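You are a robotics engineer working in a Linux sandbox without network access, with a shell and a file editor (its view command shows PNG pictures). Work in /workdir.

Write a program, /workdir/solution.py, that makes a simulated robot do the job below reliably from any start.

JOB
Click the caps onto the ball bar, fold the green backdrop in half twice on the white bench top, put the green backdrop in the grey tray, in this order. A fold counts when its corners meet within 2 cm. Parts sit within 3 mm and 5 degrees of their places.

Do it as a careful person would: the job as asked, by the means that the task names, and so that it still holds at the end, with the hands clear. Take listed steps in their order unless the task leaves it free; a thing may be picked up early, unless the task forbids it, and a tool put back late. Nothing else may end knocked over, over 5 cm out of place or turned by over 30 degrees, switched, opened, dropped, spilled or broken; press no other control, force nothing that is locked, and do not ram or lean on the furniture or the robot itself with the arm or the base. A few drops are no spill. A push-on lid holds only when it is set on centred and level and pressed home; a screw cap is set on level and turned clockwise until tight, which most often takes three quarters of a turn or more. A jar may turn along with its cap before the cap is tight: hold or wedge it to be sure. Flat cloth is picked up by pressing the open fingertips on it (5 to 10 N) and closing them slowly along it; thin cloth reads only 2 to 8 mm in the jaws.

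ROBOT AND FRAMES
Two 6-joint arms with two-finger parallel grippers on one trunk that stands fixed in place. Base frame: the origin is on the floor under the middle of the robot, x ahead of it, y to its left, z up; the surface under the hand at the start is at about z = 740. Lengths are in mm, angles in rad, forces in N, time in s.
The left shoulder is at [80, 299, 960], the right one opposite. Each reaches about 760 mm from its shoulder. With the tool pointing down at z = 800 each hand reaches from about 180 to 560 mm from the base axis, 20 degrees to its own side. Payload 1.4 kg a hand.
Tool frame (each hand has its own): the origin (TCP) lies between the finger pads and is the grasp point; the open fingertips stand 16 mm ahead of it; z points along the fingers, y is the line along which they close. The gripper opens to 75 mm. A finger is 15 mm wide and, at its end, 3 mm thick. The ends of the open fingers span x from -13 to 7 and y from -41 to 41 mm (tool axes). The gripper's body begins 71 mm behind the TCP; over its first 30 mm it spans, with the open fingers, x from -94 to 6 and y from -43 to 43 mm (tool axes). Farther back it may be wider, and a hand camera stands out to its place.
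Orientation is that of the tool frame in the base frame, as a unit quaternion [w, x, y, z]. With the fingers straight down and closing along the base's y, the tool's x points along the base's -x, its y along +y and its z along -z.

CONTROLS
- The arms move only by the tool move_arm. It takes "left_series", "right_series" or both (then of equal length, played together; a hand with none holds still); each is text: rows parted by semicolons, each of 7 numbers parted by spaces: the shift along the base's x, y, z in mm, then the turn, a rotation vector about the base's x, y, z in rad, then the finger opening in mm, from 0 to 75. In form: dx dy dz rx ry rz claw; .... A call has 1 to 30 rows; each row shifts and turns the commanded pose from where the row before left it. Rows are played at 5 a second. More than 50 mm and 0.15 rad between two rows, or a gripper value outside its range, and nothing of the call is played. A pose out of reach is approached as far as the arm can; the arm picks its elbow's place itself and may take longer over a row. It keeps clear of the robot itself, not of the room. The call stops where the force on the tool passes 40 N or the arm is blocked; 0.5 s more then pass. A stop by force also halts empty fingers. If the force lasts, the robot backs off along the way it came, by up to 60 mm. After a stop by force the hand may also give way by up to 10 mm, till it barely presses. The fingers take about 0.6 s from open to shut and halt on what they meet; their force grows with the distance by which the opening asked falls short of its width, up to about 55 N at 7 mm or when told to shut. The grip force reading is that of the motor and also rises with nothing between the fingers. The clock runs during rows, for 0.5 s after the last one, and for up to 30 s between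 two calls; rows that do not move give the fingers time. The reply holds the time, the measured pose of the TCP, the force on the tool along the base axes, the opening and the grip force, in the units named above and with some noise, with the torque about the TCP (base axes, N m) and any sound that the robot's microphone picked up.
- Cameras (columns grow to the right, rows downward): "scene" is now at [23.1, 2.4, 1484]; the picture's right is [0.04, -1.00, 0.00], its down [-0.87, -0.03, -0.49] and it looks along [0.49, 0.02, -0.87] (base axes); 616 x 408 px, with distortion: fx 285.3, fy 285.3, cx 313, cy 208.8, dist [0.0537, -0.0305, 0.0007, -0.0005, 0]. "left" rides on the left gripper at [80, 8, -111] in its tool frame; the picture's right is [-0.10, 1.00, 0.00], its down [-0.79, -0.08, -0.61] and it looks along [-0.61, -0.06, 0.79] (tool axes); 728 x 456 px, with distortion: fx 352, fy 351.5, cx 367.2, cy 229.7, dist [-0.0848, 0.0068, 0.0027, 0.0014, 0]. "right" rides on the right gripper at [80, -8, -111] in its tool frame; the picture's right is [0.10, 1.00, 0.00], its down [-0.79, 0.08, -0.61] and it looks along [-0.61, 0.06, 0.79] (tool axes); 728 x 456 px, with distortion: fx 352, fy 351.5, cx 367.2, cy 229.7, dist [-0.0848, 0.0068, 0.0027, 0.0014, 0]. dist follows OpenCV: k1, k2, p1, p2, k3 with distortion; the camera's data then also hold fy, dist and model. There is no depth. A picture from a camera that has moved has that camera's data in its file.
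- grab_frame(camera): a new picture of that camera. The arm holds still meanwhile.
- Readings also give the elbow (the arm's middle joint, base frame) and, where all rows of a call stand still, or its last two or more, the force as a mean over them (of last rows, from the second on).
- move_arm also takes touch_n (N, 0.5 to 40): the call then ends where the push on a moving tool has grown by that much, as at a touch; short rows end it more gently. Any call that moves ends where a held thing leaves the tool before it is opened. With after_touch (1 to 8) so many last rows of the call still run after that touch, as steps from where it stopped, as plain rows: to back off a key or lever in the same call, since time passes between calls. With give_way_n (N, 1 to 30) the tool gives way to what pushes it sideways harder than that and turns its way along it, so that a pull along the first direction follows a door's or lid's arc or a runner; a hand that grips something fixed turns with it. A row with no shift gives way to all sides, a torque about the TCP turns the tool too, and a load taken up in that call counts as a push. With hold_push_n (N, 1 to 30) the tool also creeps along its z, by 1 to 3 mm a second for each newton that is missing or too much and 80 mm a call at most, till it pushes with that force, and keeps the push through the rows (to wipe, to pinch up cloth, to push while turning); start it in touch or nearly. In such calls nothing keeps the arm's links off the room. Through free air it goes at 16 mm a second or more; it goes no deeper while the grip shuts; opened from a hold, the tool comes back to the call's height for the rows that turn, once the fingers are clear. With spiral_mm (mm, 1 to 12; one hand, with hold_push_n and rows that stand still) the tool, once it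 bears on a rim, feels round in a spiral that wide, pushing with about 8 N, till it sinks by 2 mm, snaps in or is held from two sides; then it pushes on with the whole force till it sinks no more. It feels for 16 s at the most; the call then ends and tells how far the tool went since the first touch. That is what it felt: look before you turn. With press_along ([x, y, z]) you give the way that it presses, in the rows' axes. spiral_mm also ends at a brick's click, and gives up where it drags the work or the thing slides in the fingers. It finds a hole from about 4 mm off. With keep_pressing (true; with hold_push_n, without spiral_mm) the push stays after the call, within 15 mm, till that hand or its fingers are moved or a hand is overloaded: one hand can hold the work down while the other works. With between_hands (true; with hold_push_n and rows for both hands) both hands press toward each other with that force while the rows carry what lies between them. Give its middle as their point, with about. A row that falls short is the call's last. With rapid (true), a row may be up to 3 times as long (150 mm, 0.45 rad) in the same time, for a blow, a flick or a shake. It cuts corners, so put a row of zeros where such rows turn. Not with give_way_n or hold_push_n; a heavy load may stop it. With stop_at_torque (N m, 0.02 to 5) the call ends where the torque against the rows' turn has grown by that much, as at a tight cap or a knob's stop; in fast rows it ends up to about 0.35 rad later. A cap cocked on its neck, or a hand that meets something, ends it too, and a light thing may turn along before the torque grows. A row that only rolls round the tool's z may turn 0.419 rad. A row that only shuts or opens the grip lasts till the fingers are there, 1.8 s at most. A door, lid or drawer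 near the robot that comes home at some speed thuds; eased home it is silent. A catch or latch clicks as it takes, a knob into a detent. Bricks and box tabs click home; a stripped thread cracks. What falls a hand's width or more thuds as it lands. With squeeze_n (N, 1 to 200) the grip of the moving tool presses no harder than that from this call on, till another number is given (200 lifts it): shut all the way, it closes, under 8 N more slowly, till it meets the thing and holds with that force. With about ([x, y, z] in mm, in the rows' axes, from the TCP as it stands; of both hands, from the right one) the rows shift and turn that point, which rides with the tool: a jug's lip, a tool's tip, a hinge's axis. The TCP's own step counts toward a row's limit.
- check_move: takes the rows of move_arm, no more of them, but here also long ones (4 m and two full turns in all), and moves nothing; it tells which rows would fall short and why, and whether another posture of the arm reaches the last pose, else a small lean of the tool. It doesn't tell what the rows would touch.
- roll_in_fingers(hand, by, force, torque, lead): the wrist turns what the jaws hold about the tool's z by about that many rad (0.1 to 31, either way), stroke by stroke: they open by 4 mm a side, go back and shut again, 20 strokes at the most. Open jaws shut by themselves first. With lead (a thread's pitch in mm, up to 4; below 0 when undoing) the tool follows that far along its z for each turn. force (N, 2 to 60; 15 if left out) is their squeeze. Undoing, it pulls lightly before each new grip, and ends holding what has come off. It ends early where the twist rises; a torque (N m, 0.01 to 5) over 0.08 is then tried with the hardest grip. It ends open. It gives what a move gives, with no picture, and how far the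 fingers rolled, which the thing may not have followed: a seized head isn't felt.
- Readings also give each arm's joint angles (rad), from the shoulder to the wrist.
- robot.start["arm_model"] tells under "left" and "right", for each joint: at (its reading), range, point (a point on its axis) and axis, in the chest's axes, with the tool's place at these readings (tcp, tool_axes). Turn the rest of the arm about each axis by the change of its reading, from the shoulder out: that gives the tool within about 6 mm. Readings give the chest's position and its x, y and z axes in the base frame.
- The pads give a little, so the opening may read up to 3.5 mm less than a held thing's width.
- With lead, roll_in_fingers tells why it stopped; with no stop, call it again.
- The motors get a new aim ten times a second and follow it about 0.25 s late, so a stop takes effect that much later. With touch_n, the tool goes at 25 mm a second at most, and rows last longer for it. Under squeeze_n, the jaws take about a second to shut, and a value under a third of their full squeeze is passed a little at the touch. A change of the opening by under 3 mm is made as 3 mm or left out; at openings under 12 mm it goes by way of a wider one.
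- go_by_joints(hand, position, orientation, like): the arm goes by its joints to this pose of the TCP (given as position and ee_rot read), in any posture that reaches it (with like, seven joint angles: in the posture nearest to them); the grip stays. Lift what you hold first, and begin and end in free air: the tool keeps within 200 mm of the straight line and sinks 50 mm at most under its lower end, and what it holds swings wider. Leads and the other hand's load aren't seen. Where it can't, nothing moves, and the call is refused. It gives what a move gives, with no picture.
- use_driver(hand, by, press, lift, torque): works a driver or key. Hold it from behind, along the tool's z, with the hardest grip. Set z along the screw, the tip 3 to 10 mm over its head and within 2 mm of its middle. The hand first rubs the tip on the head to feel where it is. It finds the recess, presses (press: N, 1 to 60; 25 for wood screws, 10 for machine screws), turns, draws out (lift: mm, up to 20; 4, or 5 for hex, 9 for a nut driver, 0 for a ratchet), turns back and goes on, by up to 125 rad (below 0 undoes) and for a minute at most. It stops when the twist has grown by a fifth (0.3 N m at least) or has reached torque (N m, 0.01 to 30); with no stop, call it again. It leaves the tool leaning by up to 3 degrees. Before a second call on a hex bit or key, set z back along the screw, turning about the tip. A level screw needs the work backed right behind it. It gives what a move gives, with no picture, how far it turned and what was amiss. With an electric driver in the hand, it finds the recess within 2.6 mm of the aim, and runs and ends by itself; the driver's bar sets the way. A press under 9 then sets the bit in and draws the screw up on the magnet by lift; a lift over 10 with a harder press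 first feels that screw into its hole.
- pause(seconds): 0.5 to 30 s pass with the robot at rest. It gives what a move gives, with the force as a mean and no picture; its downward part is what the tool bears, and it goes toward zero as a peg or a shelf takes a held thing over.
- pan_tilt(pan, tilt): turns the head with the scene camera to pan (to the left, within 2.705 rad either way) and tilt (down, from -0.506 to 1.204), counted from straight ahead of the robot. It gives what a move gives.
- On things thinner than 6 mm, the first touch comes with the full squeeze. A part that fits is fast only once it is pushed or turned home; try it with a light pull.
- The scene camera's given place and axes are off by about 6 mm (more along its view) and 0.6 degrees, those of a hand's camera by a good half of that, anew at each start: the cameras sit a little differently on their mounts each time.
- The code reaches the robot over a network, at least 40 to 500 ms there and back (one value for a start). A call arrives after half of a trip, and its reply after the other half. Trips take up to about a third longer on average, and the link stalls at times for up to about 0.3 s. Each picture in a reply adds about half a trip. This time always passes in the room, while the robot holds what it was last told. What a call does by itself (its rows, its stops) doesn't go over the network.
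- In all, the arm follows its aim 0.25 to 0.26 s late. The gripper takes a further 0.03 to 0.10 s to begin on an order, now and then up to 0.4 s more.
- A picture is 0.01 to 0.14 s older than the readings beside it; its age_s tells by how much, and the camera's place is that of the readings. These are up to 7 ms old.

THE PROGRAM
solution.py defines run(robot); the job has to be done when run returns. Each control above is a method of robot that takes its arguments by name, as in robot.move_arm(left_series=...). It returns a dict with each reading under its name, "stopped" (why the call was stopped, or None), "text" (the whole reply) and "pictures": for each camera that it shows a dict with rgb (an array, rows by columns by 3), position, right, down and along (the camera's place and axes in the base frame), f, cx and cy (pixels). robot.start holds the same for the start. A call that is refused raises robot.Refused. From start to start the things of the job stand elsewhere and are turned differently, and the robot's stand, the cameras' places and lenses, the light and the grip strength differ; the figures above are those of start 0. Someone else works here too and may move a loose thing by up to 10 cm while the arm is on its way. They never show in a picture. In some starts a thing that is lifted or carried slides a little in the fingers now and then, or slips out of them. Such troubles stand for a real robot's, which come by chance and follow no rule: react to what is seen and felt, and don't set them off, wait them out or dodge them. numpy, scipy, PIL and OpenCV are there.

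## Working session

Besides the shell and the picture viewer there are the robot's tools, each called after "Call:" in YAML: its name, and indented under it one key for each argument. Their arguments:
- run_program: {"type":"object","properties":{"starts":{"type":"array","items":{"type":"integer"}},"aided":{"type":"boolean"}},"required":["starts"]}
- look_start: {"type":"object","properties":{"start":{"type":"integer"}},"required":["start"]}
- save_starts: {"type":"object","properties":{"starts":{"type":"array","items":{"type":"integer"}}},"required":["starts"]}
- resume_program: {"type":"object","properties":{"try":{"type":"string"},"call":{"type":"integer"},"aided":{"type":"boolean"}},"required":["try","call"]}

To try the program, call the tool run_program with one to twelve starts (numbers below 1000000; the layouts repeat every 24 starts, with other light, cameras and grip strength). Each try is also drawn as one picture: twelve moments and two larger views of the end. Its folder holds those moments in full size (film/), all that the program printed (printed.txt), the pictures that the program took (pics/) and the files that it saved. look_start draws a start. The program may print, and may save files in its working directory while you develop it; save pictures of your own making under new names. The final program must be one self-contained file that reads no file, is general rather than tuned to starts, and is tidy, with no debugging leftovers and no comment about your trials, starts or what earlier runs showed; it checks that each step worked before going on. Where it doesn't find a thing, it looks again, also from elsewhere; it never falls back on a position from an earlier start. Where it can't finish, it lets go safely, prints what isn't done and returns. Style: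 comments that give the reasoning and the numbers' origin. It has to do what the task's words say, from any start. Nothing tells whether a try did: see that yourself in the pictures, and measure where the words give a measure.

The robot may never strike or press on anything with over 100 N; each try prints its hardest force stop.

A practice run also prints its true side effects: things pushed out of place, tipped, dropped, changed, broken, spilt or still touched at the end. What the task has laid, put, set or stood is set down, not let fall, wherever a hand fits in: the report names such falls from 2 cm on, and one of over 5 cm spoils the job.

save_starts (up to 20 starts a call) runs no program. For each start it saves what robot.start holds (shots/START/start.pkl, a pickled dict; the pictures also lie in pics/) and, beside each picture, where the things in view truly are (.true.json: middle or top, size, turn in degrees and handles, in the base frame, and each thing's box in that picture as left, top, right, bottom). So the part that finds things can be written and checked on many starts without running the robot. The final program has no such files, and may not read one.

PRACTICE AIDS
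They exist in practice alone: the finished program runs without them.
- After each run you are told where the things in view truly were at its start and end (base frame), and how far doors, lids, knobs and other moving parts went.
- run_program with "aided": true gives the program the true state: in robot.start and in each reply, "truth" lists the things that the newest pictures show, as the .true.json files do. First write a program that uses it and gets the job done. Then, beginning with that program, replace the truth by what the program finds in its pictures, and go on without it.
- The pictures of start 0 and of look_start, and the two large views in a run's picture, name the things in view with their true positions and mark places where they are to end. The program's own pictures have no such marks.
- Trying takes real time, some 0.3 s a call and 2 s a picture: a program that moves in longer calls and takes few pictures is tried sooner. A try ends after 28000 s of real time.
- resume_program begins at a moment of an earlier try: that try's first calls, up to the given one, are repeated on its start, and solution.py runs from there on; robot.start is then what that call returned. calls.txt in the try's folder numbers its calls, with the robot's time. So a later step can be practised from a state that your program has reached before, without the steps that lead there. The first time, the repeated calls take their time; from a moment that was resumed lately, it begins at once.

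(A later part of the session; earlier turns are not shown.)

```bash
cd /workdir; ls; wc -l src/*.py xdev.py; cat xdev.py
```

```text
__pycache__
b.sh
build.py
cams.pkl
cl.sh
cm.py
cnt
crop.py
dev.py
fing.pkl
fitcam.py
fiterr.py
fiterr0.py
fiterr2.py
fitfing.py
fitgeo.py
k0.py
kin.py
lay.py
lg.sh
lib.py
mont.py
p2.sh
pics
pk.sh
plan.py
runs
s2.sh
shots
show.sh
sn.sh
solution.py
src
src_bak_0330
start0
t1.py
t10.py
t11.py
t12.py
t13.py
t14.py
t15.py
t16.py
t17.py
t18.py
t19.py
t2.py
t20.py
t21.py
t22.py
t23.py
t24.py
t25.py
t26.py
t27.py
t28.py
t29.py
t3.py
t30.py
t31.py
t32.py
t33.py
t34.py
t35.py
t36.py
t4.py
t5.py
t6.py
t7.py
t8.py
t9.py
tab.py
v
vis.py
x1.py
x10.py
x11.py
x12.py
x13.py
x14.py
x15.py
x16.py
x17.py
x18.py
x19.py
x2.py
x20.py
x21.py
x22.py
x23.py
x24.py
x25.py
x26.py
x27.py
x28.py
x29.py
x3.py
x30.py
x31.py
x32.py
x33.py
x34.py
x35.py
x36.py
x37.py
x38.py
x39.py
x4.py
x40.py
x41.py
x42.py
x43.py
x44.py
x45.py
x46.py
x47.py
x48.py
x49.py
x5.py
x50.py
x6.py
x7.py
x8.py
x9.py
xdev.py
xend.py
  151 src/a_base.py
  598 src/b_vision.py
  117 src/b_zroom.py
  376 src/c_motion.py
  401 src/d_caps.py
  271 xdev.py
 1914 total
#DEV helpers appended to experiments
import pickle,sys,time
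np.set_printoptions(precision=2,suppress=True,linewidth=190)
_f=None
def P(*a):
    global _f
    if _f is None:_f=open('log.txt','w')
    print(*a,file=_f,flush=True)
def T(rig,name): return [t for t in rig.reply.get('truth',[]) if t['name']==name]
def view_pose(cal,hand,target,axes,dist,off=20):
    """tool pose with target at distance dist on the ray `off` degrees from tool z"""
    m=cal.mount[hand][0];ray=np.array([-np.sin(off*DEG),-0.05*SIDE[hand],np.cos(off*DEG)])
    return np.asarray(target,float)-axes@(m+dist*ray),axes
def quick_cal(rig,hands=('left','right')):
    cal=rig.calibration
    for h in SIDE: cal.mount[h]=fit_mount(View(h,rig.robot.start['pictures'][h]))[0]
    bar=np.array(T(rig,'ball bar')[0]['centre']);cal.set_landmark('bar',[bar[0],bar[1],0],[.5,.5,.003])
    park=PARK
    for h in hands:
        o='left' if h=='right' else 'right'
        rig.swing({o:rig.arms[o].angles(park[o])})
        az=heading(bar-arm_root(h))
        L=[(0,10,0,330),(50,0,20,300),(-50,0,-20,300),(0,22,0,290),(30,20,-15,260),(-30,20,15,260),(60,15,25,270),(-60,15,-25,270),(0,0,0,250)] if h=='left' else [(0,35,0,420),(-30,30,20,400),(20,40,-10,380),(-50,20,35,400),(0,50,0,360)]
        for y,l,s,d in L:
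            pose=view_pose(cal,h,bar,tool_axes(az+y*DEG,l*DEG,s*DEG),d)
            q,sp=cal.motor_angles(h,pose)
            if sp<10 or pose[0][2]<850 or (q<JOINT_LOW+.1).any() or (q>JOINT_HIGH-.1).any():P('skip',h,y,l,s,sp,pose[0]);continue
            rig.swing({h:q});v=rig.look(h);ok=cal.see_bar(v);P(h,ok,np.array(getattr(v,'bar_fit',0)),cal.x[cal.INDEX[h][:6]]/DEG)
    rig.swing({h:rig.arms[h].angles(park[h]) for h in SIDE})
def dump(rig,name='state.pkl',**more):
    pickle.dump((rig.calibration.__dict__,{h:{k:v for k,v in a.__dict__.items() if k!='calibration'} for h,a in rig.arms.items()},more),open(name,'wb'));pickle.dump({k:v for k,v in rig.room.__dict__.items() if k!='calibration'},open(name+'.room','wb'))
def restore(robot,path):
    rig=Rig(robot);d=pickle.load(open(path,'rb'));rig.calibration.__dict__.update(d[0])
    c=rig.calibration
    if len(c.x)==59:
        i=np.r_[0:21,24:45,48:65];x=np.zeros(65);x[i]=c.x;C=np.eye(65)*1e-4;C[np.ix_(i,i)]=c.cov;c.x,c.cov=x,C
        for o in(12,36):c.x[o:o+6]+=c.ARM_USUAL[12:18]
    for h in SIDE:rig.arms[h].__dict__.update(d[1][h])
    import os
    rig.room.frame=rig.calibration.bar.copy()
    if os.path.exists(path+'.room'):rig.room.__dict__.update(pickle.load(open(path+'.room','rb')))
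    rig.note(robot.start);rig.more=d[2] if len(d)>2 else {};return rig
def cloth(rig):
    c=T(rig,'green backdrop');return np.array(c[0]['own_corners']) if c else None
def st(rig,tag,hands=SIDE):
    c=T(rig,'green backdrop')
    P(tag,'t',rig.reply['time'],*[f"{h[0]} {rig.arms[h].pose[0].round(1)} e{(rig.arms[h].pose[0]-rig.arms[h].target[0]).round(1)} F{rig.arms[h].force} w{rig.arms[h].width}" for h in hands],c and (np.array(c[0].get('own_corners')).astype(int).tolist(),c[0].get('top_z'),c[0].get('lies_open')))
def tip_pose(p,R):
    "pose whose lowest fingertip corner is at height p.z, tip centre over p"
    low=min((R@[x,0,16])[2] for x in(-7,7));c=R@[0,0,16];return np.array([p[0]-c[0],p[1]-c[1],p[2]-low]),R
def lines(rig,ways,step=15,opening=None,hold=1):
    hs=list(ways);here={h:rig.arms[h].target for h in hs};paths={h:[] for h in hs}
    for k in range(len(ways[hs[0]])):
        n=int(max(max(np.linalg.norm(ways[h][k][0]-here[h][0]),300*np.linalg.norm(turn_between(here[h][1],ways[h][k][1]))) for h in hs)/step)+1
        for h in hs:
            paths[h]+=[rig.arms[h].angles(blend(here[h],ways[h][k],(i+1)/n)) for i in range(n)];here[h]=ways[h][k]
    rig.follow({h:p+p[-1:]*hold for h,p in paths.items()},opening)
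def pinch(rig,poses,w,F=9):
    rig.swing({h:rig.arms[h].angles(shifted(p,60*UP)) for h,p in poses.items()},opening=w)
    lines(rig,{h:[shifted(p,12*UP)] for h,p in poses.items()})
    lines(rig,{h:[shifted(p,5*UP)] for h,p in poses.items()},step=4)
    for h in poses:rig.settle(h,shifted(poses[h],5*UP),within=1.2)
    lines(rig,{h:[p] for h,p in poses.items()},step=3)
    rows={}
    for h in poses:
        a=rig.arms[h];e=a.give(-F*UP)
        rows[h]=[a.step_to(a.goal,w,e*t) for t in(.5,1,1)]
    rig.play(rows);st(rig,'press',poses)
    rig.play({h:[np.r_[np.zeros(6),x] for x in list(np.arange(w-4,11,-4))+[0,0,0]] for h in poses})
    for h in poses:rig.arms[h].opening=0
    st(rig,'shut',poses)
PARK={'left':(np.array([330,440,1000.]),tool_axes(25*DEG,15*DEG)),'right':(np.array([330,-440,1000.]),tool_axes(-25*DEG,15*DEG))}
def park(rig):rig.swing({h:rig.arms[h].angles(PARK[h]) for h in SIDE})
def pics(rig,*c):
    for x in c:rig.look(x)
_note=Rig.note
KNOWN=('stops so far','time','left_','right_','chest','head pan','truth')
def note(self,reply):
    _note(self,reply)
    extra=[l[:260] for l in reply['text'].splitlines() if not l.startswith(KNOWN) and 'joints allow' not in l]
    if extra and extra!=['taken']:P('  REPLY',reply['time'],extra)
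    for h,a in self.arms.items():
        d=(inverse(h,*a.told)[0]-a.q)/DEG
        if getattr(self,'watch',0) and np.abs(d).max()>2.5:P('  OFF',reply['time'],h,d)
    return reply
Rig.note=note
def cloth_cal(rig):
    cal=rig.calibration;C=cloth(rig);cal.set_landmark('cloth',C[:,:2]+[1,-1],3.0);mid=C.mean(0)
    v=rig.look('scene');P('scene',cal.see_bar(v),cal.see_cloth(v),getattr(v,'cloth_fit',0))
    for h in SIDE:
        s=SIDE[h];n=C[0 if s>0 else 1];f=C[3 if s>0 else 2]
        for tgt,y,l,sd,d in[(mid,0,10,0,330),(mid,-90*s,20,0,330),((n+f)/2,-90*s,0,0,300),(n,-90*s,0,0,220),(n,-20*s,0,0,220),(f,0,30,0,220),(mid,-45*s,25,0,300)]:
            pose=view_pose(cal,h,tgt,turn_about(1,-(l if abs(y)==90 else 0)*DEG)@tool_axes(y*DEG,(0 if abs(y)==90 else l)*DEG,sd*DEG),d,off=15)
            q,sp=cal.motor_angles(h,pose)
            if sp<10 or pose[0][2]<820 or (q<JOINT_LOW+.1).any() or (q>JOINT_HIGH-.1).any() or (pose[0]+pose[1]@[87,0,-120])[0]<195:P('skip',h,y,l,sp,pose[0]);continue
            rig.swing({h:q});v=rig.look(h);pre=v.pose;k=cal.see_cloth(v);ok=cal.see_bar(v)
            P(h,y,l,k,np.array(getattr(v,'cloth_fit',0)),ok,np.array(getattr(v,'bar_fit',0)),'moved',v.pose[0]-pre[0],turn_between(pre[1],v.pose[1])/DEG,cal.x[cal.INDEX[h][:6]]/DEG)
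        rig.swing({h:rig.arms[h].angles(PARK[h])})
    P(cal.cloth-C[:,:2],cal.bar)
def press_pose(p,R,w):
    low=min((R@[x,y,16])[2] for x in(-7,7) for y in(-w/2,w/2));c=R@[0,0,16];return np.array([p[0]-c[0],p[1]-c[1],p[2]-low]),R
def pinch1(rig,poses,w,F=7,rate=4,first=True):
    if first:rig.swing({h:rig.arms[h].angles(shifted(p,50*UP)) for h,p in poses.items()},opening=w)
    lines(rig,{h:[shifted(p,14*UP)] for h,p in poses.items()},opening=w)
    lines(rig,{h:[shifted(p,7*UP)] for h,p in poses.items()},step=4)
    for h in poses:rig.settle(h,shifted(poses[h],7*UP),within=1.0)
    lines(rig,{h:[shifted(p,-2*UP)] for h,p in poses.items()},step=3)
    rows={};out={}
    for h in poses:
        a=rig.arms[h];e=a.give(-F*UP)
        rows[h]=[a.step_to(a.goal,w,e*t) for t in(.5,1,1)]
    rig.play(rows)
    for h in poses:a=rig.arms[h];out[h]=[a.pose[0]-poses[h][0],turn_between(poses[h][1],a.pose[1])/DEG,a.force[2]]
    ws=list(np.arange(w-rate,11,-rate))
    try:rig.play({h:[np.r_[0,0,.05*(-1)**i,0,0,0,x] for i,x in enumerate(ws+ws[-1:]*(len(ws)%2))] for h in poses})
    except Stopped as e:P('STOP',e)
    pics(rig,*poses)
    try:rig.grip({h:0 for h in poses},rows=1)
    except Stopped as e:P('STOP2',e)
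    for h in poses:a=rig.arms[h];a.opening=0;out[h]+=[a.pose[0]-poses[h][0],a.width]
    return out

def pinch2(rig,poses,w,F=6,first=True):
    if first:rig.swing({h:rig.arms[h].angles(shifted(p,50*UP)) for h,p in poses.items()},opening=w)
    lines(rig,{h:[shifted(p,16*UP),shifted(p,12*UP),shifted(p,9*UP)] for h,p in poses.items()},opening=w)
    for h in poses:rig.settle(h,shifted(poses[h],9*UP),within=1.8,tries=2)
    rows={}
    for h in poses:
        a=rig.arms[h];rows[h]=[a.step_to(a.angles(shifted(poses[h],z*UP)),w) for z in(6,3,0)];e=a.give(-F*UP)
        rows[h]+=[a.step_to(a.goal,w,e*t) for t in(.5,1,1)]
    rig.play(rows);st(rig,'press',poses)
    for h in poses:
        a=rig.arms[h];dz=a.pose[0][2]-poses[h][0][2];a.goal=a.angles(shifted(poses[h],dz*UP));e=a.give(-F*UP)
        ws=list(np.arange(w-4,0,-4))+[0,0,0]
        rows[h]=[a.rows_to(a.goal+a.lead+e*(1+.01*(-1)**i),x) for i,x in enumerate(ws)]
    try:rig.play(rows)
    except Stopped as e:P('STOP',e);rig.grip({h:0 for h in poses},rows=1)
    st(rig,'shut',poses)
def edge_pinch(rig,h,edge,d,R,bite=22,gap=9,F=8,tilt=2,sweep=1,first=True,pic=False,rate=3.5):
    a=rig.arms[h];w=bite+gap;R=turn(tilt*DEG*np.cross(d,UP))@R
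    pose=press_pose(raised(edge+(bite-w/2)*d,740),R,w)
    if first:rig.swing({h:a.angles(shifted(pose,50*UP))},opening=w)
    lines(rig,{h:[shifted(pose,16*UP),shifted(pose,12*UP),shifted(pose,9*UP)]},opening=w)
    rig.settle(h,shifted(pose,9*UP),within=1.2,tries=3)
    rows=[a.step_to(a.angles(shifted(pose,z*UP)),w) for z in(6,3,0)];e=a.give(-F*UP)
    rig.play({h:rows+[a.step_to(a.goal,w,e*t) for t in(.5,1,1)]})
    out=[a.pose[0]-pose[0],turn_between(pose[1],a.pose[1])@np.cross(d,UP)/DEG,a.force[2]]
    if pic:rig.look(h)
    pose=shifted(pose,(a.pose[0][2]-pose[0][2])*UP)
    ws=list(np.arange(w-rate,11,-rate))
    rows=[a.step_to(a.angles(shifted(pose,(sweep+.01)*d*(w-x+2*rate)/2)),x,e) for x in ws]
    try:rig.play({h:rows})
    except Stopped as x:out+=['S']
    if pic:rig.look(h)
    try:rig.grip({h:0},rows=1)
    except Stopped as x:out+=['S2']
    out+=[(a.pose[0]-pose[0])@d,'w',a.width]
    return out,shifted(pose,d*sweep*w/2)
def unpinch(rig,poses,outs,w,F=4,rate=4,sweep=1):
    rows={}
    for h,p in poses.items():
        a=rig.arms[h];rows[h]=[a.step_to(a.angles(p),0)];e=a.give(-F*UP);rows[h]+=[a.step_to(a.goal,0,e)]*1
    rig.play(rows);st(rig,'touch',poses)
    for h,p in poses.items():
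        a=rig.arms[h];e=a.give(-F*UP)
        rows[h]=[a.step_to(a.angles(shifted(p,(sweep+.01)*outs[h]*min(x+rate,w)/2)),x,e) for x in list(np.arange(8,w,rate))+[w]]
    rig.play(rows)
def top_pinch(rig,poses,w,F=11,first=True,rate=4,end=None):
    if first:rig.swing({h:rig.arms[h].angles(shifted(p,50*UP)) for h,p in poses.items()},opening=w)
    lines(rig,{h:[shifted(p,16*UP),shifted(p,12*UP),shifted(p,9*UP)] for h,p in poses.items()},opening=w)
    for h in poses:rig.settle(h,shifted(poses[h],9*UP),within=1.2,tries=3)
    rows={}
    for h in poses:
        a=rig.arms[h];rows[h]=[a.step_to(a.angles(shifted(poses[h],z*UP)),w) for z in(6,3,0)];e=a.give(-F*UP)
        rows[h]+=[a.step_to(a.goal,w,e*t) for t in(.5,1,1)]
    rig.play(rows);st(rig,'press',poses)
    cmd={h:inverse(h,*rig.arms[h].told)[0] for h in poses}
    for x in list(np.linspace(w,15,int(round((w-15)/8))+1)[1:])+[0]:
        try:rig.play({h:[np.r_[np.zeros(6),x]] for h in poses})
        except Stopped:rig.play({h:[rig.arms[h].rows_to(cmd[h],x)] for h in poses})
    for h in poses:rig.arms[h].opening=0
    st(rig,'shut',poses);P([rig.reply[h+'_finger_force'] for h in poses])
def variant(L):
    import os
    n=int(open('/workdir/cnt').read()) if os.path.exists('/workdir/cnt') else 0
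    open('/workdir/cnt','w').write(str(n+1));P('VARIANT',n,L[n%len(L)]);return L[n%len(L)]
def tipat(p,R):
    low=min((R@[x,y,16])[2] for x in(-7,7) for y in(-4,4));c=R@[0,0,16];return np.array([p[0]-c[0],p[1]-c[1],p[2]-low]),R
def RR(lean,side,yaw=0):return turn_about(2,yaw)@turn_about(0,side*DEG)@turn_about(1,-lean*DEG)@np.diag([-1.,1,-1])
def tip(a):return a.pose[0]+16*a.pose[1][:,2]
def edge_pinches(rig,spec,bite=20,gap=8,F=8,thick=1.7,first=True,pic=False,lead=0,rate=4):
    "spec {hand:(edge point, inward dir, R)}; inner finger stays put"
    w=bite+gap;poses={}
    for h,(edge,d,R) in spec.items():
        poses[h]=press_pose(raised(edge+(bite-w/2)*d,740),turn((thick/w+1*DEG)*np.cross(d,UP))@R,w)
    if first:rig.swing({h:rig.arms[h].angles(shifted(p,50*UP)) for h,p in poses.items()},opening=w)
    lines(rig,{h:[shifted(p,18*UP),shifted(p,14*UP),shifted(p,11*UP)] for h,p in poses.items()},opening=w)
    for h in poses:rig.settle(h,shifted(poses[h],11*UP),within=1.2,tries=3)
    rows={}
    for h in poses:
        a=rig.arms[h];rows[h]=[a.step_to(a.angles(shifted(poses[h],z*UP)),w) for z in(7,3,0)];e=a.give(-F*UP)
        rows[h]+=[a.step_to(a.goal,w,e*t) for t in(.5,1,1)]
    rig.play(rows)
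    if pic:pics(rig,*poses)
    for h in poses:
        a=rig.arms[h];d=spec[h][1];P('press',h,a.pose[0]-poses[h][0],'tilt',turn_between(poses[h][1],a.pose[1])@np.cross(d,UP)/DEG,a.force[2])
        poses[h]=shifted(poses[h],(a.pose[0][2]-poses[h][0][2])*UP)
    p0={h:rig.arms[h].pose[0] for h in poses}
    ws=list(np.arange(w-rate,11,-rate))+[0,0]
    for attempt in range(3):
        rows={}
        for h in poses:
            a=rig.arms[h];d=spec[h][1];e=a.give(-F*UP+lead*d)
            rows[h]=[a.step_to(a.angles(shifted(poses[h],d*(w-max(x-rate,4))/2)),x,e) for x in ws]
        try:rig.play(rows);break
        except Stopped:ws=[0,0]
    for h in poses:a=rig.arms[h];P('shut',h,'inner moved',(a.pose[0]-p0[h])@spec[h][1]-(w-a.width)/2,'w',a.width,rig.reply[h+'_finger_force'])
    if pic:pics(rig,*poses)
    return {h:shifted(poses[h],spec[h][1]*(w-4)/2) for h in poses}
def RY(yaw,out=0,fwd=0):return turn_about(1,-fwd*DEG)@tool_axes(yaw*DEG,out*DEG)
def true_caps(rig):
    return [(np.array(c['centre']),-level(c['yaw']*DEG) if c['tilt']>45 else -UP) for c in T(rig,'sphere cap')]
def capst(rig,tag):
    a=rig.arms['left'];P(tag,'t',rig.reply['time'],a.pose[0],'e',a.pose[0]-a.target[0],turn_between(a.target[1],a.pose[1])/DEG,'F',a.force,'w',a.width,rig.reply['left_finger_force'],[(c['centre'],c['yaw'],c['tilt']) for c in T(rig,'sphere cap') if np.linalg.norm((c['centre']-a.pose[0])[:2])<45])
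def dump_views(rig):
    for v,_ in rig.views:v.field={k:f.astype(np.float16) for k,f in v.field.items() if 0}
    pickle.dump([(v.__dict__,c) for v,c in rig.views],open('views.pkl','wb'))
def tilt_of(a,pose,d):return turn_between(pose[1],a.pose[1])@np.cross(d,UP)/DEG
def hook_pinch(rig,h,edge,d,R,bite=43,gap=8,F=8,lead=0,thick=1.7,tilt=1,first=True,cams=(),stepw=8,fade=0.0):
    a=rig.arms[h];w=bite+gap
    pose=press_pose(raised(edge+(bite-w/2)*d,740),turn((thick/w+tilt*DEG)*np.cross(d,UP))@R,w)
    if first:rig.swing({h:a.angles(shifted(pose,50*UP))},opening=w)
    lines(rig,{h:[shifted(pose,18*UP),shifted(pose,14*UP),shifted(pose,11*UP)]},opening=w)
    rig.settle(h,shifted(pose,11*UP),within=1.2,tries=3)
    rows=[a.step_to(a.angles(shifted(pose,z*UP)),w) for z in(7,3,0)];e=a.give(-F*UP)
    rig.play({h:rows+[a.step_to(a.goal,w,e*t) for t in(.5,1,1)]});pics(rig,*cams)
    P('press',h,a.pose[0]-pose[0],'tilt',tilt_of(a,pose,d),a.force[2])
    pose=shifted(pose,(a.pose[0][2]-pose[0][2])*UP);p0=a.pose[0];out=[];x=w
    while x>0:
        x0=x;x=x-stepw if x-stepw>13 else 0
        ws=[(x0+x)/2,x] if x else [0,0,0]
        e=a.give(-F*(1-fade*(x==0))*UP+lead*d)
        try:rig.play({h:[a.step_to(a.angles(shifted(pose,d*(w-max(k,4))/2)),k,e) for k in ws]})
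        except Stopped:out.append('S')
        out.append((round(a.width),round((a.pose[0]-p0)@d-(w-a.width)/2),round(tilt_of(a,pose,d),1)))
        if 20<x<29:pics(rig,*cams)
    rig.grip({h:0},rows=1);P('shut',h,out,'w',a.width,rig.reply[h+'_finger_force']);pics(rig,*cams)
    return shifted(pose,d*(w-4)/2)
def observe(rig,h,target,yaw,lean,side,dist):
    rig.swing({h:rig.arms[h].angles(view_pose(rig.calibration,h,target,tool_axes(yaw*DEG,lean*DEG,side*DEG),dist,off=15))},opening=75)
def press_down(rig,poses,ws,F):
    "ws {hand:opening}; gives poses at the height reached"
    hs=list(poses)
    for z in((18,14,11),):
        rows={h:[rig.arms[h].step_to(rig.arms[h].angles(blend(rig.arms[h].target,shifted(poses[h],11*UP),t)),ws[h]) for t in(.25,.33,.5,1,1)] for h in hs}
        rig.play(rows)
    for h in hs:rig.settle(h,shifted(poses[h],11*UP),within=1.2,tries=3)
    rows={}
    for h in hs:
        a=rig.arms[h];rows[h]=[a.step_to(a.angles(shifted(poses[h],z*UP)),ws[h]) for z in(7,3,0)];e=a.give(-F*UP)
        rows[h]+=[a.step_to(a.goal,ws[h],e*t) for t in(.5,1,1)]
    rig.play(rows)
    for h in hs:P('press',h,rig.arms[h].pose[0]-poses[h][0],turn_between(poses[h][1],rig.arms[h].pose[1])/DEG,rig.arms[h].force[2])
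    return {h:shifted(poses[h],(rig.arms[h].pose[0][2]-poses[h][0][2])*UP) for h in hs}
def close_steps(rig,series):
    cmd={h:inverse(h,*rig.arms[h].told)[0] for h in series}
    for xs in zip(*series.values()):
        try:rig.play({h:[np.r_[np.zeros(6),x]] for h,x in zip(series,xs)})
        except Stopped:P('S');rig.play({h:[rig.arms[h].rows_to(cmd[h],x)] for h,x in zip(series,xs)})
    for h in series:rig.arms[h].opening=series[h][-1]
def gap(rig):return round(gap_between(*[body_balls(h,rig.arms[h].pose,rig.arms[h].width) for h in SIDE]))
```

```bash
cd /workdir; cat x50.py; cat x47.py; cat x27.py; cat x23.py
```

```text
def run(robot):
    wn,d,deep,wm=variant([(26,20,12,50)]);F=13
    rig=restore(robot,'/workdir/runs/092_start0/state.pkl');cal=rig.calibration
    C=cloth(rig);r=rig.arms['right'];l=rig.arms['left'];v=unit(C[0]+C[3]-C[1]-C[2]);v[2]=0;u=np.cross(v,UP);yaw=heading(u)
    N=raised(C[:2].mean(0),742);Rn=tool_axes(yaw+np.pi,-36*DEG)
    p0=press_pose(N+(d+4)*u,Rn,75)
    rig.swing({'right':r.angles(shifted(p0,np.array([-20,0,120])))},opening=75)
    lines(rig,{'right':[shifted(p0,40*UP)]})
    p=press_down(rig,{'right':p0},{'right':75},F)['right']
    close_steps(rig,{'right':np.linspace(75,wn,7)[1:]});st(rig,'shut',['right']);pics(rig,'right')
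    p=(r.pose[0],p[1]);P('centre',(tip(r)-N)@v,(tip(r)-N)@u)
    lines(rig,{'right':[shifted(p,5*UP)]},step=3);rig.grip({'right':wn+8},rows=1)
    wi=28;out=shifted(p,-(d+4+6+10)*u+3*UP)
    lines(rig,{'right':[out]},step=6);out=shifted(out,(wi/2+2)*v)
    lines(rig,{'right':[out]},step=6,opening=wi);P(rig.settle('right',out,1.0));pics(rig,'right');dump(rig,p=p,u=u,v=v,N=N,out=out,yaw=yaw)
    inn=shifted(out,(10+deep)*u);lines(rig,{'right':[inn]},step=3);P(rig.settle('right',inn,1.5));pics(rig,'right');st(rig,'in',['right'])
    ws=[24,20,16,12,0,0,0]
    try:rig.play({'right':[r.step_to(r.angles(shifted(inn,-(wi-max(k-2,2))/2*v)),k) for k in ws]})
    except Stopped:rig.grip({'right':0},rows=1)
    st(rig,'clamp',['right']);pics(rig,'right')
    tn=tip(r);Rt=turn(25*DEG*u)@Rn
    lines(rig,{'right':[shifted(r.target,10*UP),(tn+10*UP-16*Rt[:,2],Rt)]},step=10);st(rig,'tilt',['right']);pics(rig,'right')
    C=cloth(rig);P('mid',(C[:2].mean(0)-N)@v,(C[:2].mean(0)-N)@u)
    pm=press_pose(N+138*u,tool_axes(yaw,21*DEG),wm)
    rig.swing({'left':l.angles(shifted(pm,np.array([30,100,60])))},opening=wm);lines(rig,{'left':[shifted(pm,25*UP)]});P('gap',gap(rig));pics(rig,'left')
    dump(rig,'clamped.pkl',u=u,v=v,N=N,yaw=yaw,Rt=Rt)
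def run(robot):
    off=2;psi=-15*DEG
    rig=restore(robot,'/workdir/runs/017_start0/state.pkl');cal=rig.calibration
    C=cloth(rig);w=40;L=308
    u=unit(C[2]+C[3]-C[0]-C[1]);u[2]=0;v=np.cross(UP,u);yaw=heading(u)
    def R(h,lean,yaw=0):return turn_about(2,yaw)@turn_about(1,-lean*DEG)@tool_axes(-SIDE[h]*np.pi/2)
    g={h:raised(C[0 if h=='left' else 1]+(L/2+off)*u-SIDE[h]*v*14) for h in SIDE}
    top_pinch(rig,{h:press_pose(g[h],R(h,0,yaw),w) for h in SIDE},w)
    span=np.linalg.norm(rig.arms['left'].pose[0]-rig.arms['right'].pose[0])-2
    u=level(psi);v=np.cross(UP,u);end=np.array([380,72,741.])+(154-15)*u
    def at(s,z,lean):return {h:tip_pose(end+s*u+SIDE[h]*span/2*v+z*UP,R(h,lean*(1 if h=='left' else .3),psi)) for h in SIDE}
    def go(*W,step=20):lines(rig,{h:[w[h] for w in W] for h in SIDE},step=step)
    P([cal.motor_angles(h,at(30,8,20)[h]) for h in SIDE])
    lines(rig,{h:[shifted(rig.arms[h].target,30*UP)] for h in SIDE})
    go(at(-L/2,L/2,0),at(-L/2-30,L/2+20,0));rig.note(robot.pause(seconds=1));st(rig,'hang')
    go(at(-L/2-20,L/2,0),at(-L/2+55,L/2-45,0),step=10);st(rig,'ramp')
    go(at(-25,28,10))
    go(at(0,8,15),step=10);st(rig,'down');pics(rig,'left','right')
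    rig.grip({h:20 for h in SIDE},rows=1);pics(rig,'left','right')
    go(at(32,9,22),step=6);pics(rig,'left','right')
    go(at(30,90,22));pics(rig,'left','right')
    park(rig);rig.note(robot.pause(seconds=.5));st(rig,'end');dump(rig);pics(rig,'scene')
V=[dict(of=-6,on=-6),dict(of=6,on=6),dict(of=0,on=0,m=30),dict(of=0,on=0,yw=15)]
def run(robot):
    o=dict(w=60,F=17,m=10,nl=45,of=0,on=0,yw=0,h=185);o.update(variant(V));globals().update(o)
    rig=restore(robot,'/workdir/runs/048_start0/state.pkl');cal=rig.calibration
    C=cloth(rig);r=rig.arms['right'];l=rig.arms['left'];v=unit(C[0]+C[3]-C[1]-C[2]);v[2]=0;u=np.cross(v,UP);yaw=heading(u)
    gf=raised(C.mean(0)-(m-3)*u+of*v,742);gn=raised(C.mean(0)-134*u+on*v,742);c0=C.mean(0)
    poses={'left':press_pose(gf,RR(5,0,yaw+yw*DEG),w),'right':press_pose(gn,RR(nl,0,yaw),w)}
    rig.swing({h:rig.arms[h].angles(shifted(p,np.array([0,100*SIDE[h],50]))) for h,p in poses.items()},opening=w)
    lines(rig,{h:[shifted(p,np.array([0,0,40]))] for h,p in poses.items()},step=25)
    top_pinch(rig,poses,w,F,first=False);dump(rig,'held.pkl')
    gf=tip(l);gn=tip(r);P('at',(gf-c0)@u,(gf-c0)@v,(gn-c0)@u,(gn-c0)@v,'moved',(cloth(rig)-C)@v)
    def at(y,z,ls,rs,ll=5,rl=nl):return {'left':tipat(np.array([gf[0]+2,y,741+z]),turn_about(0,ls*DEG)@RR(ll,0,yw*DEG)),'right':tipat(np.array([gn[0]-1,y,741+z]),RR(rl,rs))}
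    def go(*W,step=15):lines(rig,{h:[w[h] for w in W] for h in SIDE},step=step)
    def ln(t):rig.note(robot.pause(seconds=.5));C=cloth(rig);P(t,'L',C[0]-C[3],'R',C[1]-C[2],'RL',C[2]-C[3],np.linalg.norm(C-tip(l),axis=1).round(),np.linalg.norm(C-tip(r),axis=1).round(),(tip(l)-tip(r)).round())
    y=gf[1];yh=190
    go(at(y,30,0,0),at(yh,h,-15,15),step=14);ln('top')
    go(at(yh-10,h-15,-15,15),at(yh-100,h-45,-18,15),step=10)
    go(at(yh-100-h+75,28,-22,20),at(yh-100-h+53,8,-22,20))
    rig.grip({h:25 for h in SIDE},rows=1)
    lines(rig,{h:[shifted(rig.arms[h].target,np.array([0,-25,10.])),shifted(rig.arms[h].target,np.array([0,-25,60.]))] for h in SIDE});ln('up');pics(rig,'left')
    C=cloth(rig)[:,:2];P('WORST',np.linalg.norm(C-C[:,None],axis=2).max().round())
def run(robot):
    zr,side=variant([(45,0),(80,20)])
    rig=restore(robot,'/workdir/runs/042_start0/state.pkl');cal=rig.calibration
    r=rig.arms['right'];w=55;yr=-38
    pose=press_pose(np.array([425,yr,741.]),RR(8,0),w)
    rig.swing({'right':r.angles(shifted(pose,70*UP))},opening=w);pics(rig,'right')
    top_pinch(rig,{'right':pose},w,12,first=False);pics(rig,'right')
    def go(*W,step=15):lines(rig,{'right':[tipat(np.array([x,y,741+z]),RR(8,s)) for x,y,z,s in W]},step=step)
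    go((425,yr-20,12,side),(422,-120,zr,side));st(rig,'a',['right']);pics(rig,'right','scene')
    go((418,-230,zr,side));st(rig,'b',['right']);pics(rig,'right','scene')
    go((414,-320,zr,side));st(rig,'c',['right']);pics(rig,'scene')
    go((412,-390,20,side),(412,-425,8,side));st(rig,'d',['right'])
    rig.grip({'right':30},rows=1)
    lines(rig,{'right':[shifted(r.target,np.array([0,-10,10.])),shifted(r.target,np.array([0,-10,100.]))]});st(rig,'up',[]);pics(rig,'right')
    park(rig);pics(rig,'scene')
```

```bash
cd /workdir; cat src/a_base.py src/b_zroom.py
```

```text
import cv2
import numpy as np
from scipy.spatial.transform import Rotation

# --------------------------------------------------------------------------------------
# Geometry. Lengths are in mm, angles in rad, and a pose is a pair (position, 3x3 axes).
# --------------------------------------------------------------------------------------

BENCH_Z = 740.0
UP = np.array([0.0, 0.0, 1.0])
SIDE = {"left": 1.0, "right": -1.0}
DEG = np.pi / 180


class Failure(Exception):
    """A step of the job cannot be finished."""


def unit(v):
    v = np.asarray(v, float)
    return v / (np.linalg.norm(v, axis=-1, keepdims=True) + 1e-12)


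def turn(rotvec):
    return Rotation.from_rotvec(rotvec).as_matrix()


def turn_between(start, end):
    """The rotation vector, in base axes, that takes the axes `start` to `end`."""
    return Rotation.from_matrix(end @ start.T).as_rotvec()


def turn_about(axis, angle):
    c, s = np.cos(angle), np.sin(angle)
    i, j = (axis + 1) % 3, (axis + 2) % 3
    m = np.eye(3)
    m[i, i], m[i, j], m[j, i], m[j, j] = c, -s, s, c
    return m


def level(angle):
    """The horizontal unit vector with this heading."""
    return np.array([np.cos(angle), np.sin(angle), 0.0])


def heading(v):
    return np.arctan2(v[1], v[0])


def tool_axes(yaw=0.0, lean=0.0, side=0.0):
    """Fingers down and closing along y, then leaned to the left, leaned forward and yawed."""
    return turn_about(2, yaw) @ turn_about(1, -lean) @ turn_about(0, side) @ np.diag([-1.0, 1, -1])


def shifted(pose, step):
    return pose[0] + step, pose[1]


def blend(a, b, t):
    return a[0] + t * (b[0] - a[0]), turn(t * turn_between(a[1], b[1])) @ a[1]


def from_frame(frame, local):
    """Points given along, across and by height in a frame (x, y, heading) on the floor."""
    return np.asarray(local, float) @ turn_about(2, frame[2]).T + [frame[0], frame[1], 0]


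def in_frame(frame, points):
    return (points - np.array([frame[0], frame[1], 0])) @ turn_about(2, frame[2])


def cylinder(centre, axis, radius, length, count=40):
    """Points on the two end circles of a cylinder."""
    u = unit(np.cross(axis, [0.31, 0.52, 0.8]))
    a = np.linspace(0, 2 * np.pi, count, endpoint=False)[:, None]
    ring = centre + radius * (np.cos(a) * u + np.sin(a) * np.cross(axis, u))
    return np.vstack([ring + axis * length / 2, ring - axis * length / 2])


def grid(*values):
    """All combinations of the values, one to a row."""
    return np.stack(np.meshgrid(*values, indexing="ij"), -1).reshape(-1, len(values)).astype(float)


def slopes(function, x, step):
    """A function's value at x and its Jacobian by forward differences."""
    value = function(x)
    return value, np.array([(function(x + d) - value) / h for d, h in zip(np.diag(step), step)]).T


# --------------------------------------------------------------------------------------
# Kinematics. The link lengths and joint ranges are those of robot.start["arm_model"];
# its third, fixed joint is left out. The ranges of the elbow and the fifth joint are cut
# short, where the arm folds onto itself or the wrist's axes line up.
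# --------------------------------------------------------------------------------------

UPPER_ARM = 264.0
FOREARM = np.array([245.0, 0.0, 60.0])
WRIST_LINK = 74.0
HAND_LINK = np.array([44.0, 0.0, 166.3])  # wrist centre to TCP, in tool axes
FLANGE_TO_TOOL = np.array([[0, 0, 1.0], [0, 1, 0], [-1, 0, 0]])
JOINT_LOW = np.array([-2.583, -1.536, 0.035, -1.536, 0.22, -2.059])
JOINT_HIGH = np.array([3.019, 2.059, 2.75, 1.536, 2.92, 2.059])
JOINT_MIDDLE = np.array([0.0, 0.4, 1.5, 1.1, 1.57, 0.0])


def arm_root(hand):
    return np.array([60.0, 300.0 * SIDE[hand], 960.0])


def arm_chain(hand, q):
    """A point on each joint's axis, the axes, and the tool's pose."""
    s = SIDE[hand]
    r = turn_about(2, -s * q[0])
    across = r[:, 1]
    shoulder = arm_root(hand) + 20 * r[:, 0]
    r = r @ turn_about(1, q[1])
    elbow = shoulder + UPPER_ARM * r[:, 2]
    r = r @ turn_about(1, q[2] - np.pi / 2)
    pitch = elbow + r @ FOREARM
    r = r @ turn_about(1, q[3])
    wrist = pitch + WRIST_LINK * r[:, 0]
    tool = r @ turn_about(2, s * (q[4] - np.pi / 2)) @ turn_about(0, -s * q[5]) @ FLANGE_TO_TOOL
    points = np.array([arm_root(hand), shoulder, elbow, pitch, wrist, wrist])
    axes = np.array([-s * UP, across, across, across, s * r[:, 2], -s * tool[:, 2]])
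    return points, axes, (wrist + tool @ HAND_LINK, tool)


def forward(hand, q):
    return arm_chain(hand, q)[2]


def inverse(hand, position, axes):
    """Elbow-up joint angles for one pose or many, and the reach left over (mm)."""
    s = SIDE[hand]
    w = position - axes @ HAND_LINK - arm_root(hand)
    azimuth = np.arctan2(w[..., 1], w[..., 0])
    c, n = np.cos(azimuth)[..., None], np.sin(azimuth)[..., None]
    outward = c * axes[..., 0, :] + n * axes[..., 1, :]
    sideways = c * axes[..., 1, :] - n * axes[..., 0, :]
    yaw = np.arcsin(np.clip(sideways[..., 2], -1, 1))
    roll = np.arctan2(sideways[..., 0], sideways[..., 1])
    pitch = np.pi / 2 + np.arctan2(-outward[..., 2], -axes[..., 2, 2])
    u = np.hypot(w[..., 0], w[..., 1]) - 20 - WRIST_LINK * np.cos(pitch)
    v = w[..., 2] + WRIST_LINK * np.sin(pitch)
    a, b = UPPER_ARM, np.linalg.norm(FOREARM)
    bend = np.arccos(np.clip((u * u + v * v - a * a - b * b) / (2 * a * b), -1, 1))
    shoulder = np.arctan2(u, v) - np.arctan2(b * np.sin(bend), a + b * np.cos(bend))
    elbow = bend + np.arctan2(FOREARM[2], FOREARM[0])
    q = [-s * azimuth, shoulder, elbow, pitch - shoulder - elbow + np.pi / 2, np.pi / 2 + s * yaw, -s * roll]
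    return np.stack(q, -1), a + b - np.hypot(u, v)


# --------------------------------------------------------------------------------------
# Clearances
# --------------------------------------------------------------------------------------

ARM_BALLS = 15  # how many of body_balls belong to the arm's links


def hand_balls(hand, opening):
    """Rows (x, y, z, radius), in tool axes, of points and balls that outline a gripper."""
    balls = [[x, s * (opening / 2 + depth), z, 0] for s in (1, -1) for z, back, thickness in FINGER_SECTIONS
             for x in np.linspace(7, back, int((7 - back) / 16) + 2) for depth in ({thickness, 1} if z < 0 else {thickness})]
    balls += [[x, y, z, 0] for x in (6, -27, -60, -94) for y in (-45, -22, 0, 22, 45) for z in (-64, -100)]
    s = SIDE[hand]
    balls += [[87, 9 * s, -120, 18], [55, 5 * s, -121, 7], [25, 3 * s, -121, 7]]  # the camera on its stalk
    return np.array(balls + [[-44, 0, -125, 32], [-44, 0, -166, 38]], float)


def body_balls(hand, pose, opening):
    """Centres and radii of the gripper's balls, then the arm's, for one pose or many."""
    position, axes = pose
    local = hand_balls(hand, opening)
    q = inverse(hand, position, axes)[0][..., None, :]
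    # In the arm's upright plane, a point is the complex number (outward + i * upward).
    upper = 1j * np.exp(-1j * q[..., 1])
    fore = upper * np.exp(-1j * q[..., 2])
    elbow = 20 + UPPER_ARM * upper
    plane = np.concatenate([20 + UPPER_ARM * upper * np.linspace(0.2, 0.8, 5), elbow + fore * [25j, 40 + 45j],
                            elbow + fore * (np.linspace(40, FOREARM[0], 7) + 1j * FOREARM[2]),
                            elbow + fore * (FOREARM[0] + 1j * FOREARM[2] + 40 * np.exp(-1j * q[..., 3]))], -1)
    azimuth = -SIDE[hand] * q[..., 0]
    links = arm_root(hand) + np.stack([plane.real * np.cos(azimuth), plane.real * np.sin(azimuth), plane.imag], -1)
    centres = position[..., None, :] + local[:, :3] @ np.swapaxes(axes, -1, -2)
    return np.concatenate([centres, links], -2), np.r_[local[:, 3], [45] * 5, 68, 68, [42] * 7, 38]


def gap_between(first, second):
    """The least distance between two sets of balls."""
    apart = np.linalg.norm(first[0][..., :, None, :] - second[0][..., None, :, :], axis=-1)
    return (apart - first[1][:, None] - second[1]).min((-1, -2))


def box_distance(points, low, high):
    out = np.maximum(np.asarray(low) - points, points - np.asarray(high))
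    return np.minimum(out.max(-1), 0) + np.linalg.norm(np.maximum(out, 0), axis=-1)


def cylinder_distance(points, centre, axis, radius, length):
    along = (points - centre) @ axis
    across = np.sqrt(np.maximum(((points - centre) ** 2).sum(-1) - along ** 2, 0)) - radius
    along = np.abs(along) - length / 2
    return np.minimum(np.maximum(across, along), 0) + np.hypot(np.maximum(across, 0), np.maximum(along, 0))


# The room as measured in pictures, in the bar's frame (along it, across it, height).
BENCH_LOW, BENCH_HIGH = np.array([-180.0, -780]), np.array([410.0, 225])  # the part used for the job
RACK_CORNER = (-280.0, 190.0)
TRAY_HALF, TRAY_RIM = np.array([145.0, 125.0]), BENCH_Z + 25
# The robot's own platform, widened by the 10 mm that its motion planner keeps off it.
PLATFORM_LOW, PLATFORM_HIGH = (-500, -455, 784), (175, 455, 903)


class Room:
    """What the arms have to keep clear of."""

    def __init__(self, calibration):
        self.calibration = calibration
        self.frame = None  # the bar's pose as first found; the furniture is placed by it
        self.caps = []  # the loose ones, as (centre, axis toward the open end)
        self.capped = set()
        self.tray = None  # (x, y, heading)

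    def inside_bench(self, points):
        """How far points are inside the bench top's outline."""
        local = in_frame(self.frame, points)[..., :2]
        return np.minimum(local - BENCH_LOW, BENCH_HIGH - local).min(-1)

    def seat(self, ball):
        return from_frame(self.calibration.bar, [BALL_SPOTS[ball], 0, SEATED_Z])

    def distance(self, points, cap=None, ball=None):
        """From each point to the nearest thing on or behind the bench, but for one cap or ball."""
        local, slab = in_frame(self.frame, points), np.array([BAR_LENGTH / 2, BAR_WIDTH / 2, BAR_TOP])
        found = [BENCH_HIGH[0] - local[..., 0],  # the wall behind the bench
                 box_distance(in_frame(self.calibration.bar, points), -slab, slab)]
        found += [cylinder_distance(points, self.seat(k), UP, CAP_RADIUS, CAP_LENGTH) if k in self.capped else
                  cylinder_distance(points, self.seat(k) - 5 * UP, UP, COLLAR_RADIUS, CAP_LENGTH)
                  for k in range(4) if k != ball]
        found += [cylinder_distance(points, *other, CAP_RADIUS, CAP_LENGTH) for other in self.caps if other is not cap]
        return np.min(found, 0)

    def clearance(self, hand, pose, opening, **spared):
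        """How far the arm is from touching anything. The fingertips may go down to the bench.

        The farther a part is behind the fingertips, the less surely it is placed, so it is
        counted up to 6 mm larger.
        """
        centres, radii = body_balls(hand, pose, opening)
        radii = radii + 6 * np.clip(np.r_[(-hand_balls(hand, opening)[:, 2] - 10) / 60, np.ones(ARM_BALLS)], 0, 1)
        tips = np.r_[hand_balls(hand, opening)[:, 2] > 0, np.zeros(ARM_BALLS, bool)]
        height = centres[..., 2] - BENCH_Z
        gap = np.minimum(self.distance(centres, **spared), np.where(tips & (height > 1.5), height + 10, height)) - radii
        gripper = centres[..., :-ARM_BALLS, :]
        own = np.minimum(box_distance(gripper, PLATFORM_LOW, PLATFORM_HIGH),
                         cylinder_distance(gripper, arm_root(hand), UP, 66, 220)) - radii[:-ARM_BALLS]
        # The elbow may have to pass the rack closely. Its outline includes a margin, so a mm counts as four.
        rack = box_distance(in_frame(self.frame, centres), (-2000, RACK_CORNER[1], 0), (RACK_CORNER[0], 2000, 2000)) - radii
        return np.minimum(np.minimum(gap, 4 * rack).min(-1), own.min(-1))

    def ease(self, hand, pose, opening, **spared):
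        """For many poses, the least of: clearance, reach left over, and joint travel left (100 to a rad)."""
        q, spare = self.calibration.motor_angles(hand, pose)
        rating = np.minimum(spare, 100 * np.minimum(q - JOINT_LOW, JOINT_HIGH - q).min(-1))
        some = rating > 0
        rating[some] = np.minimum(rating[some], self.clearance(hand, (pose[0][some], pose[1][some]), opening, **spared))
        return rating
```

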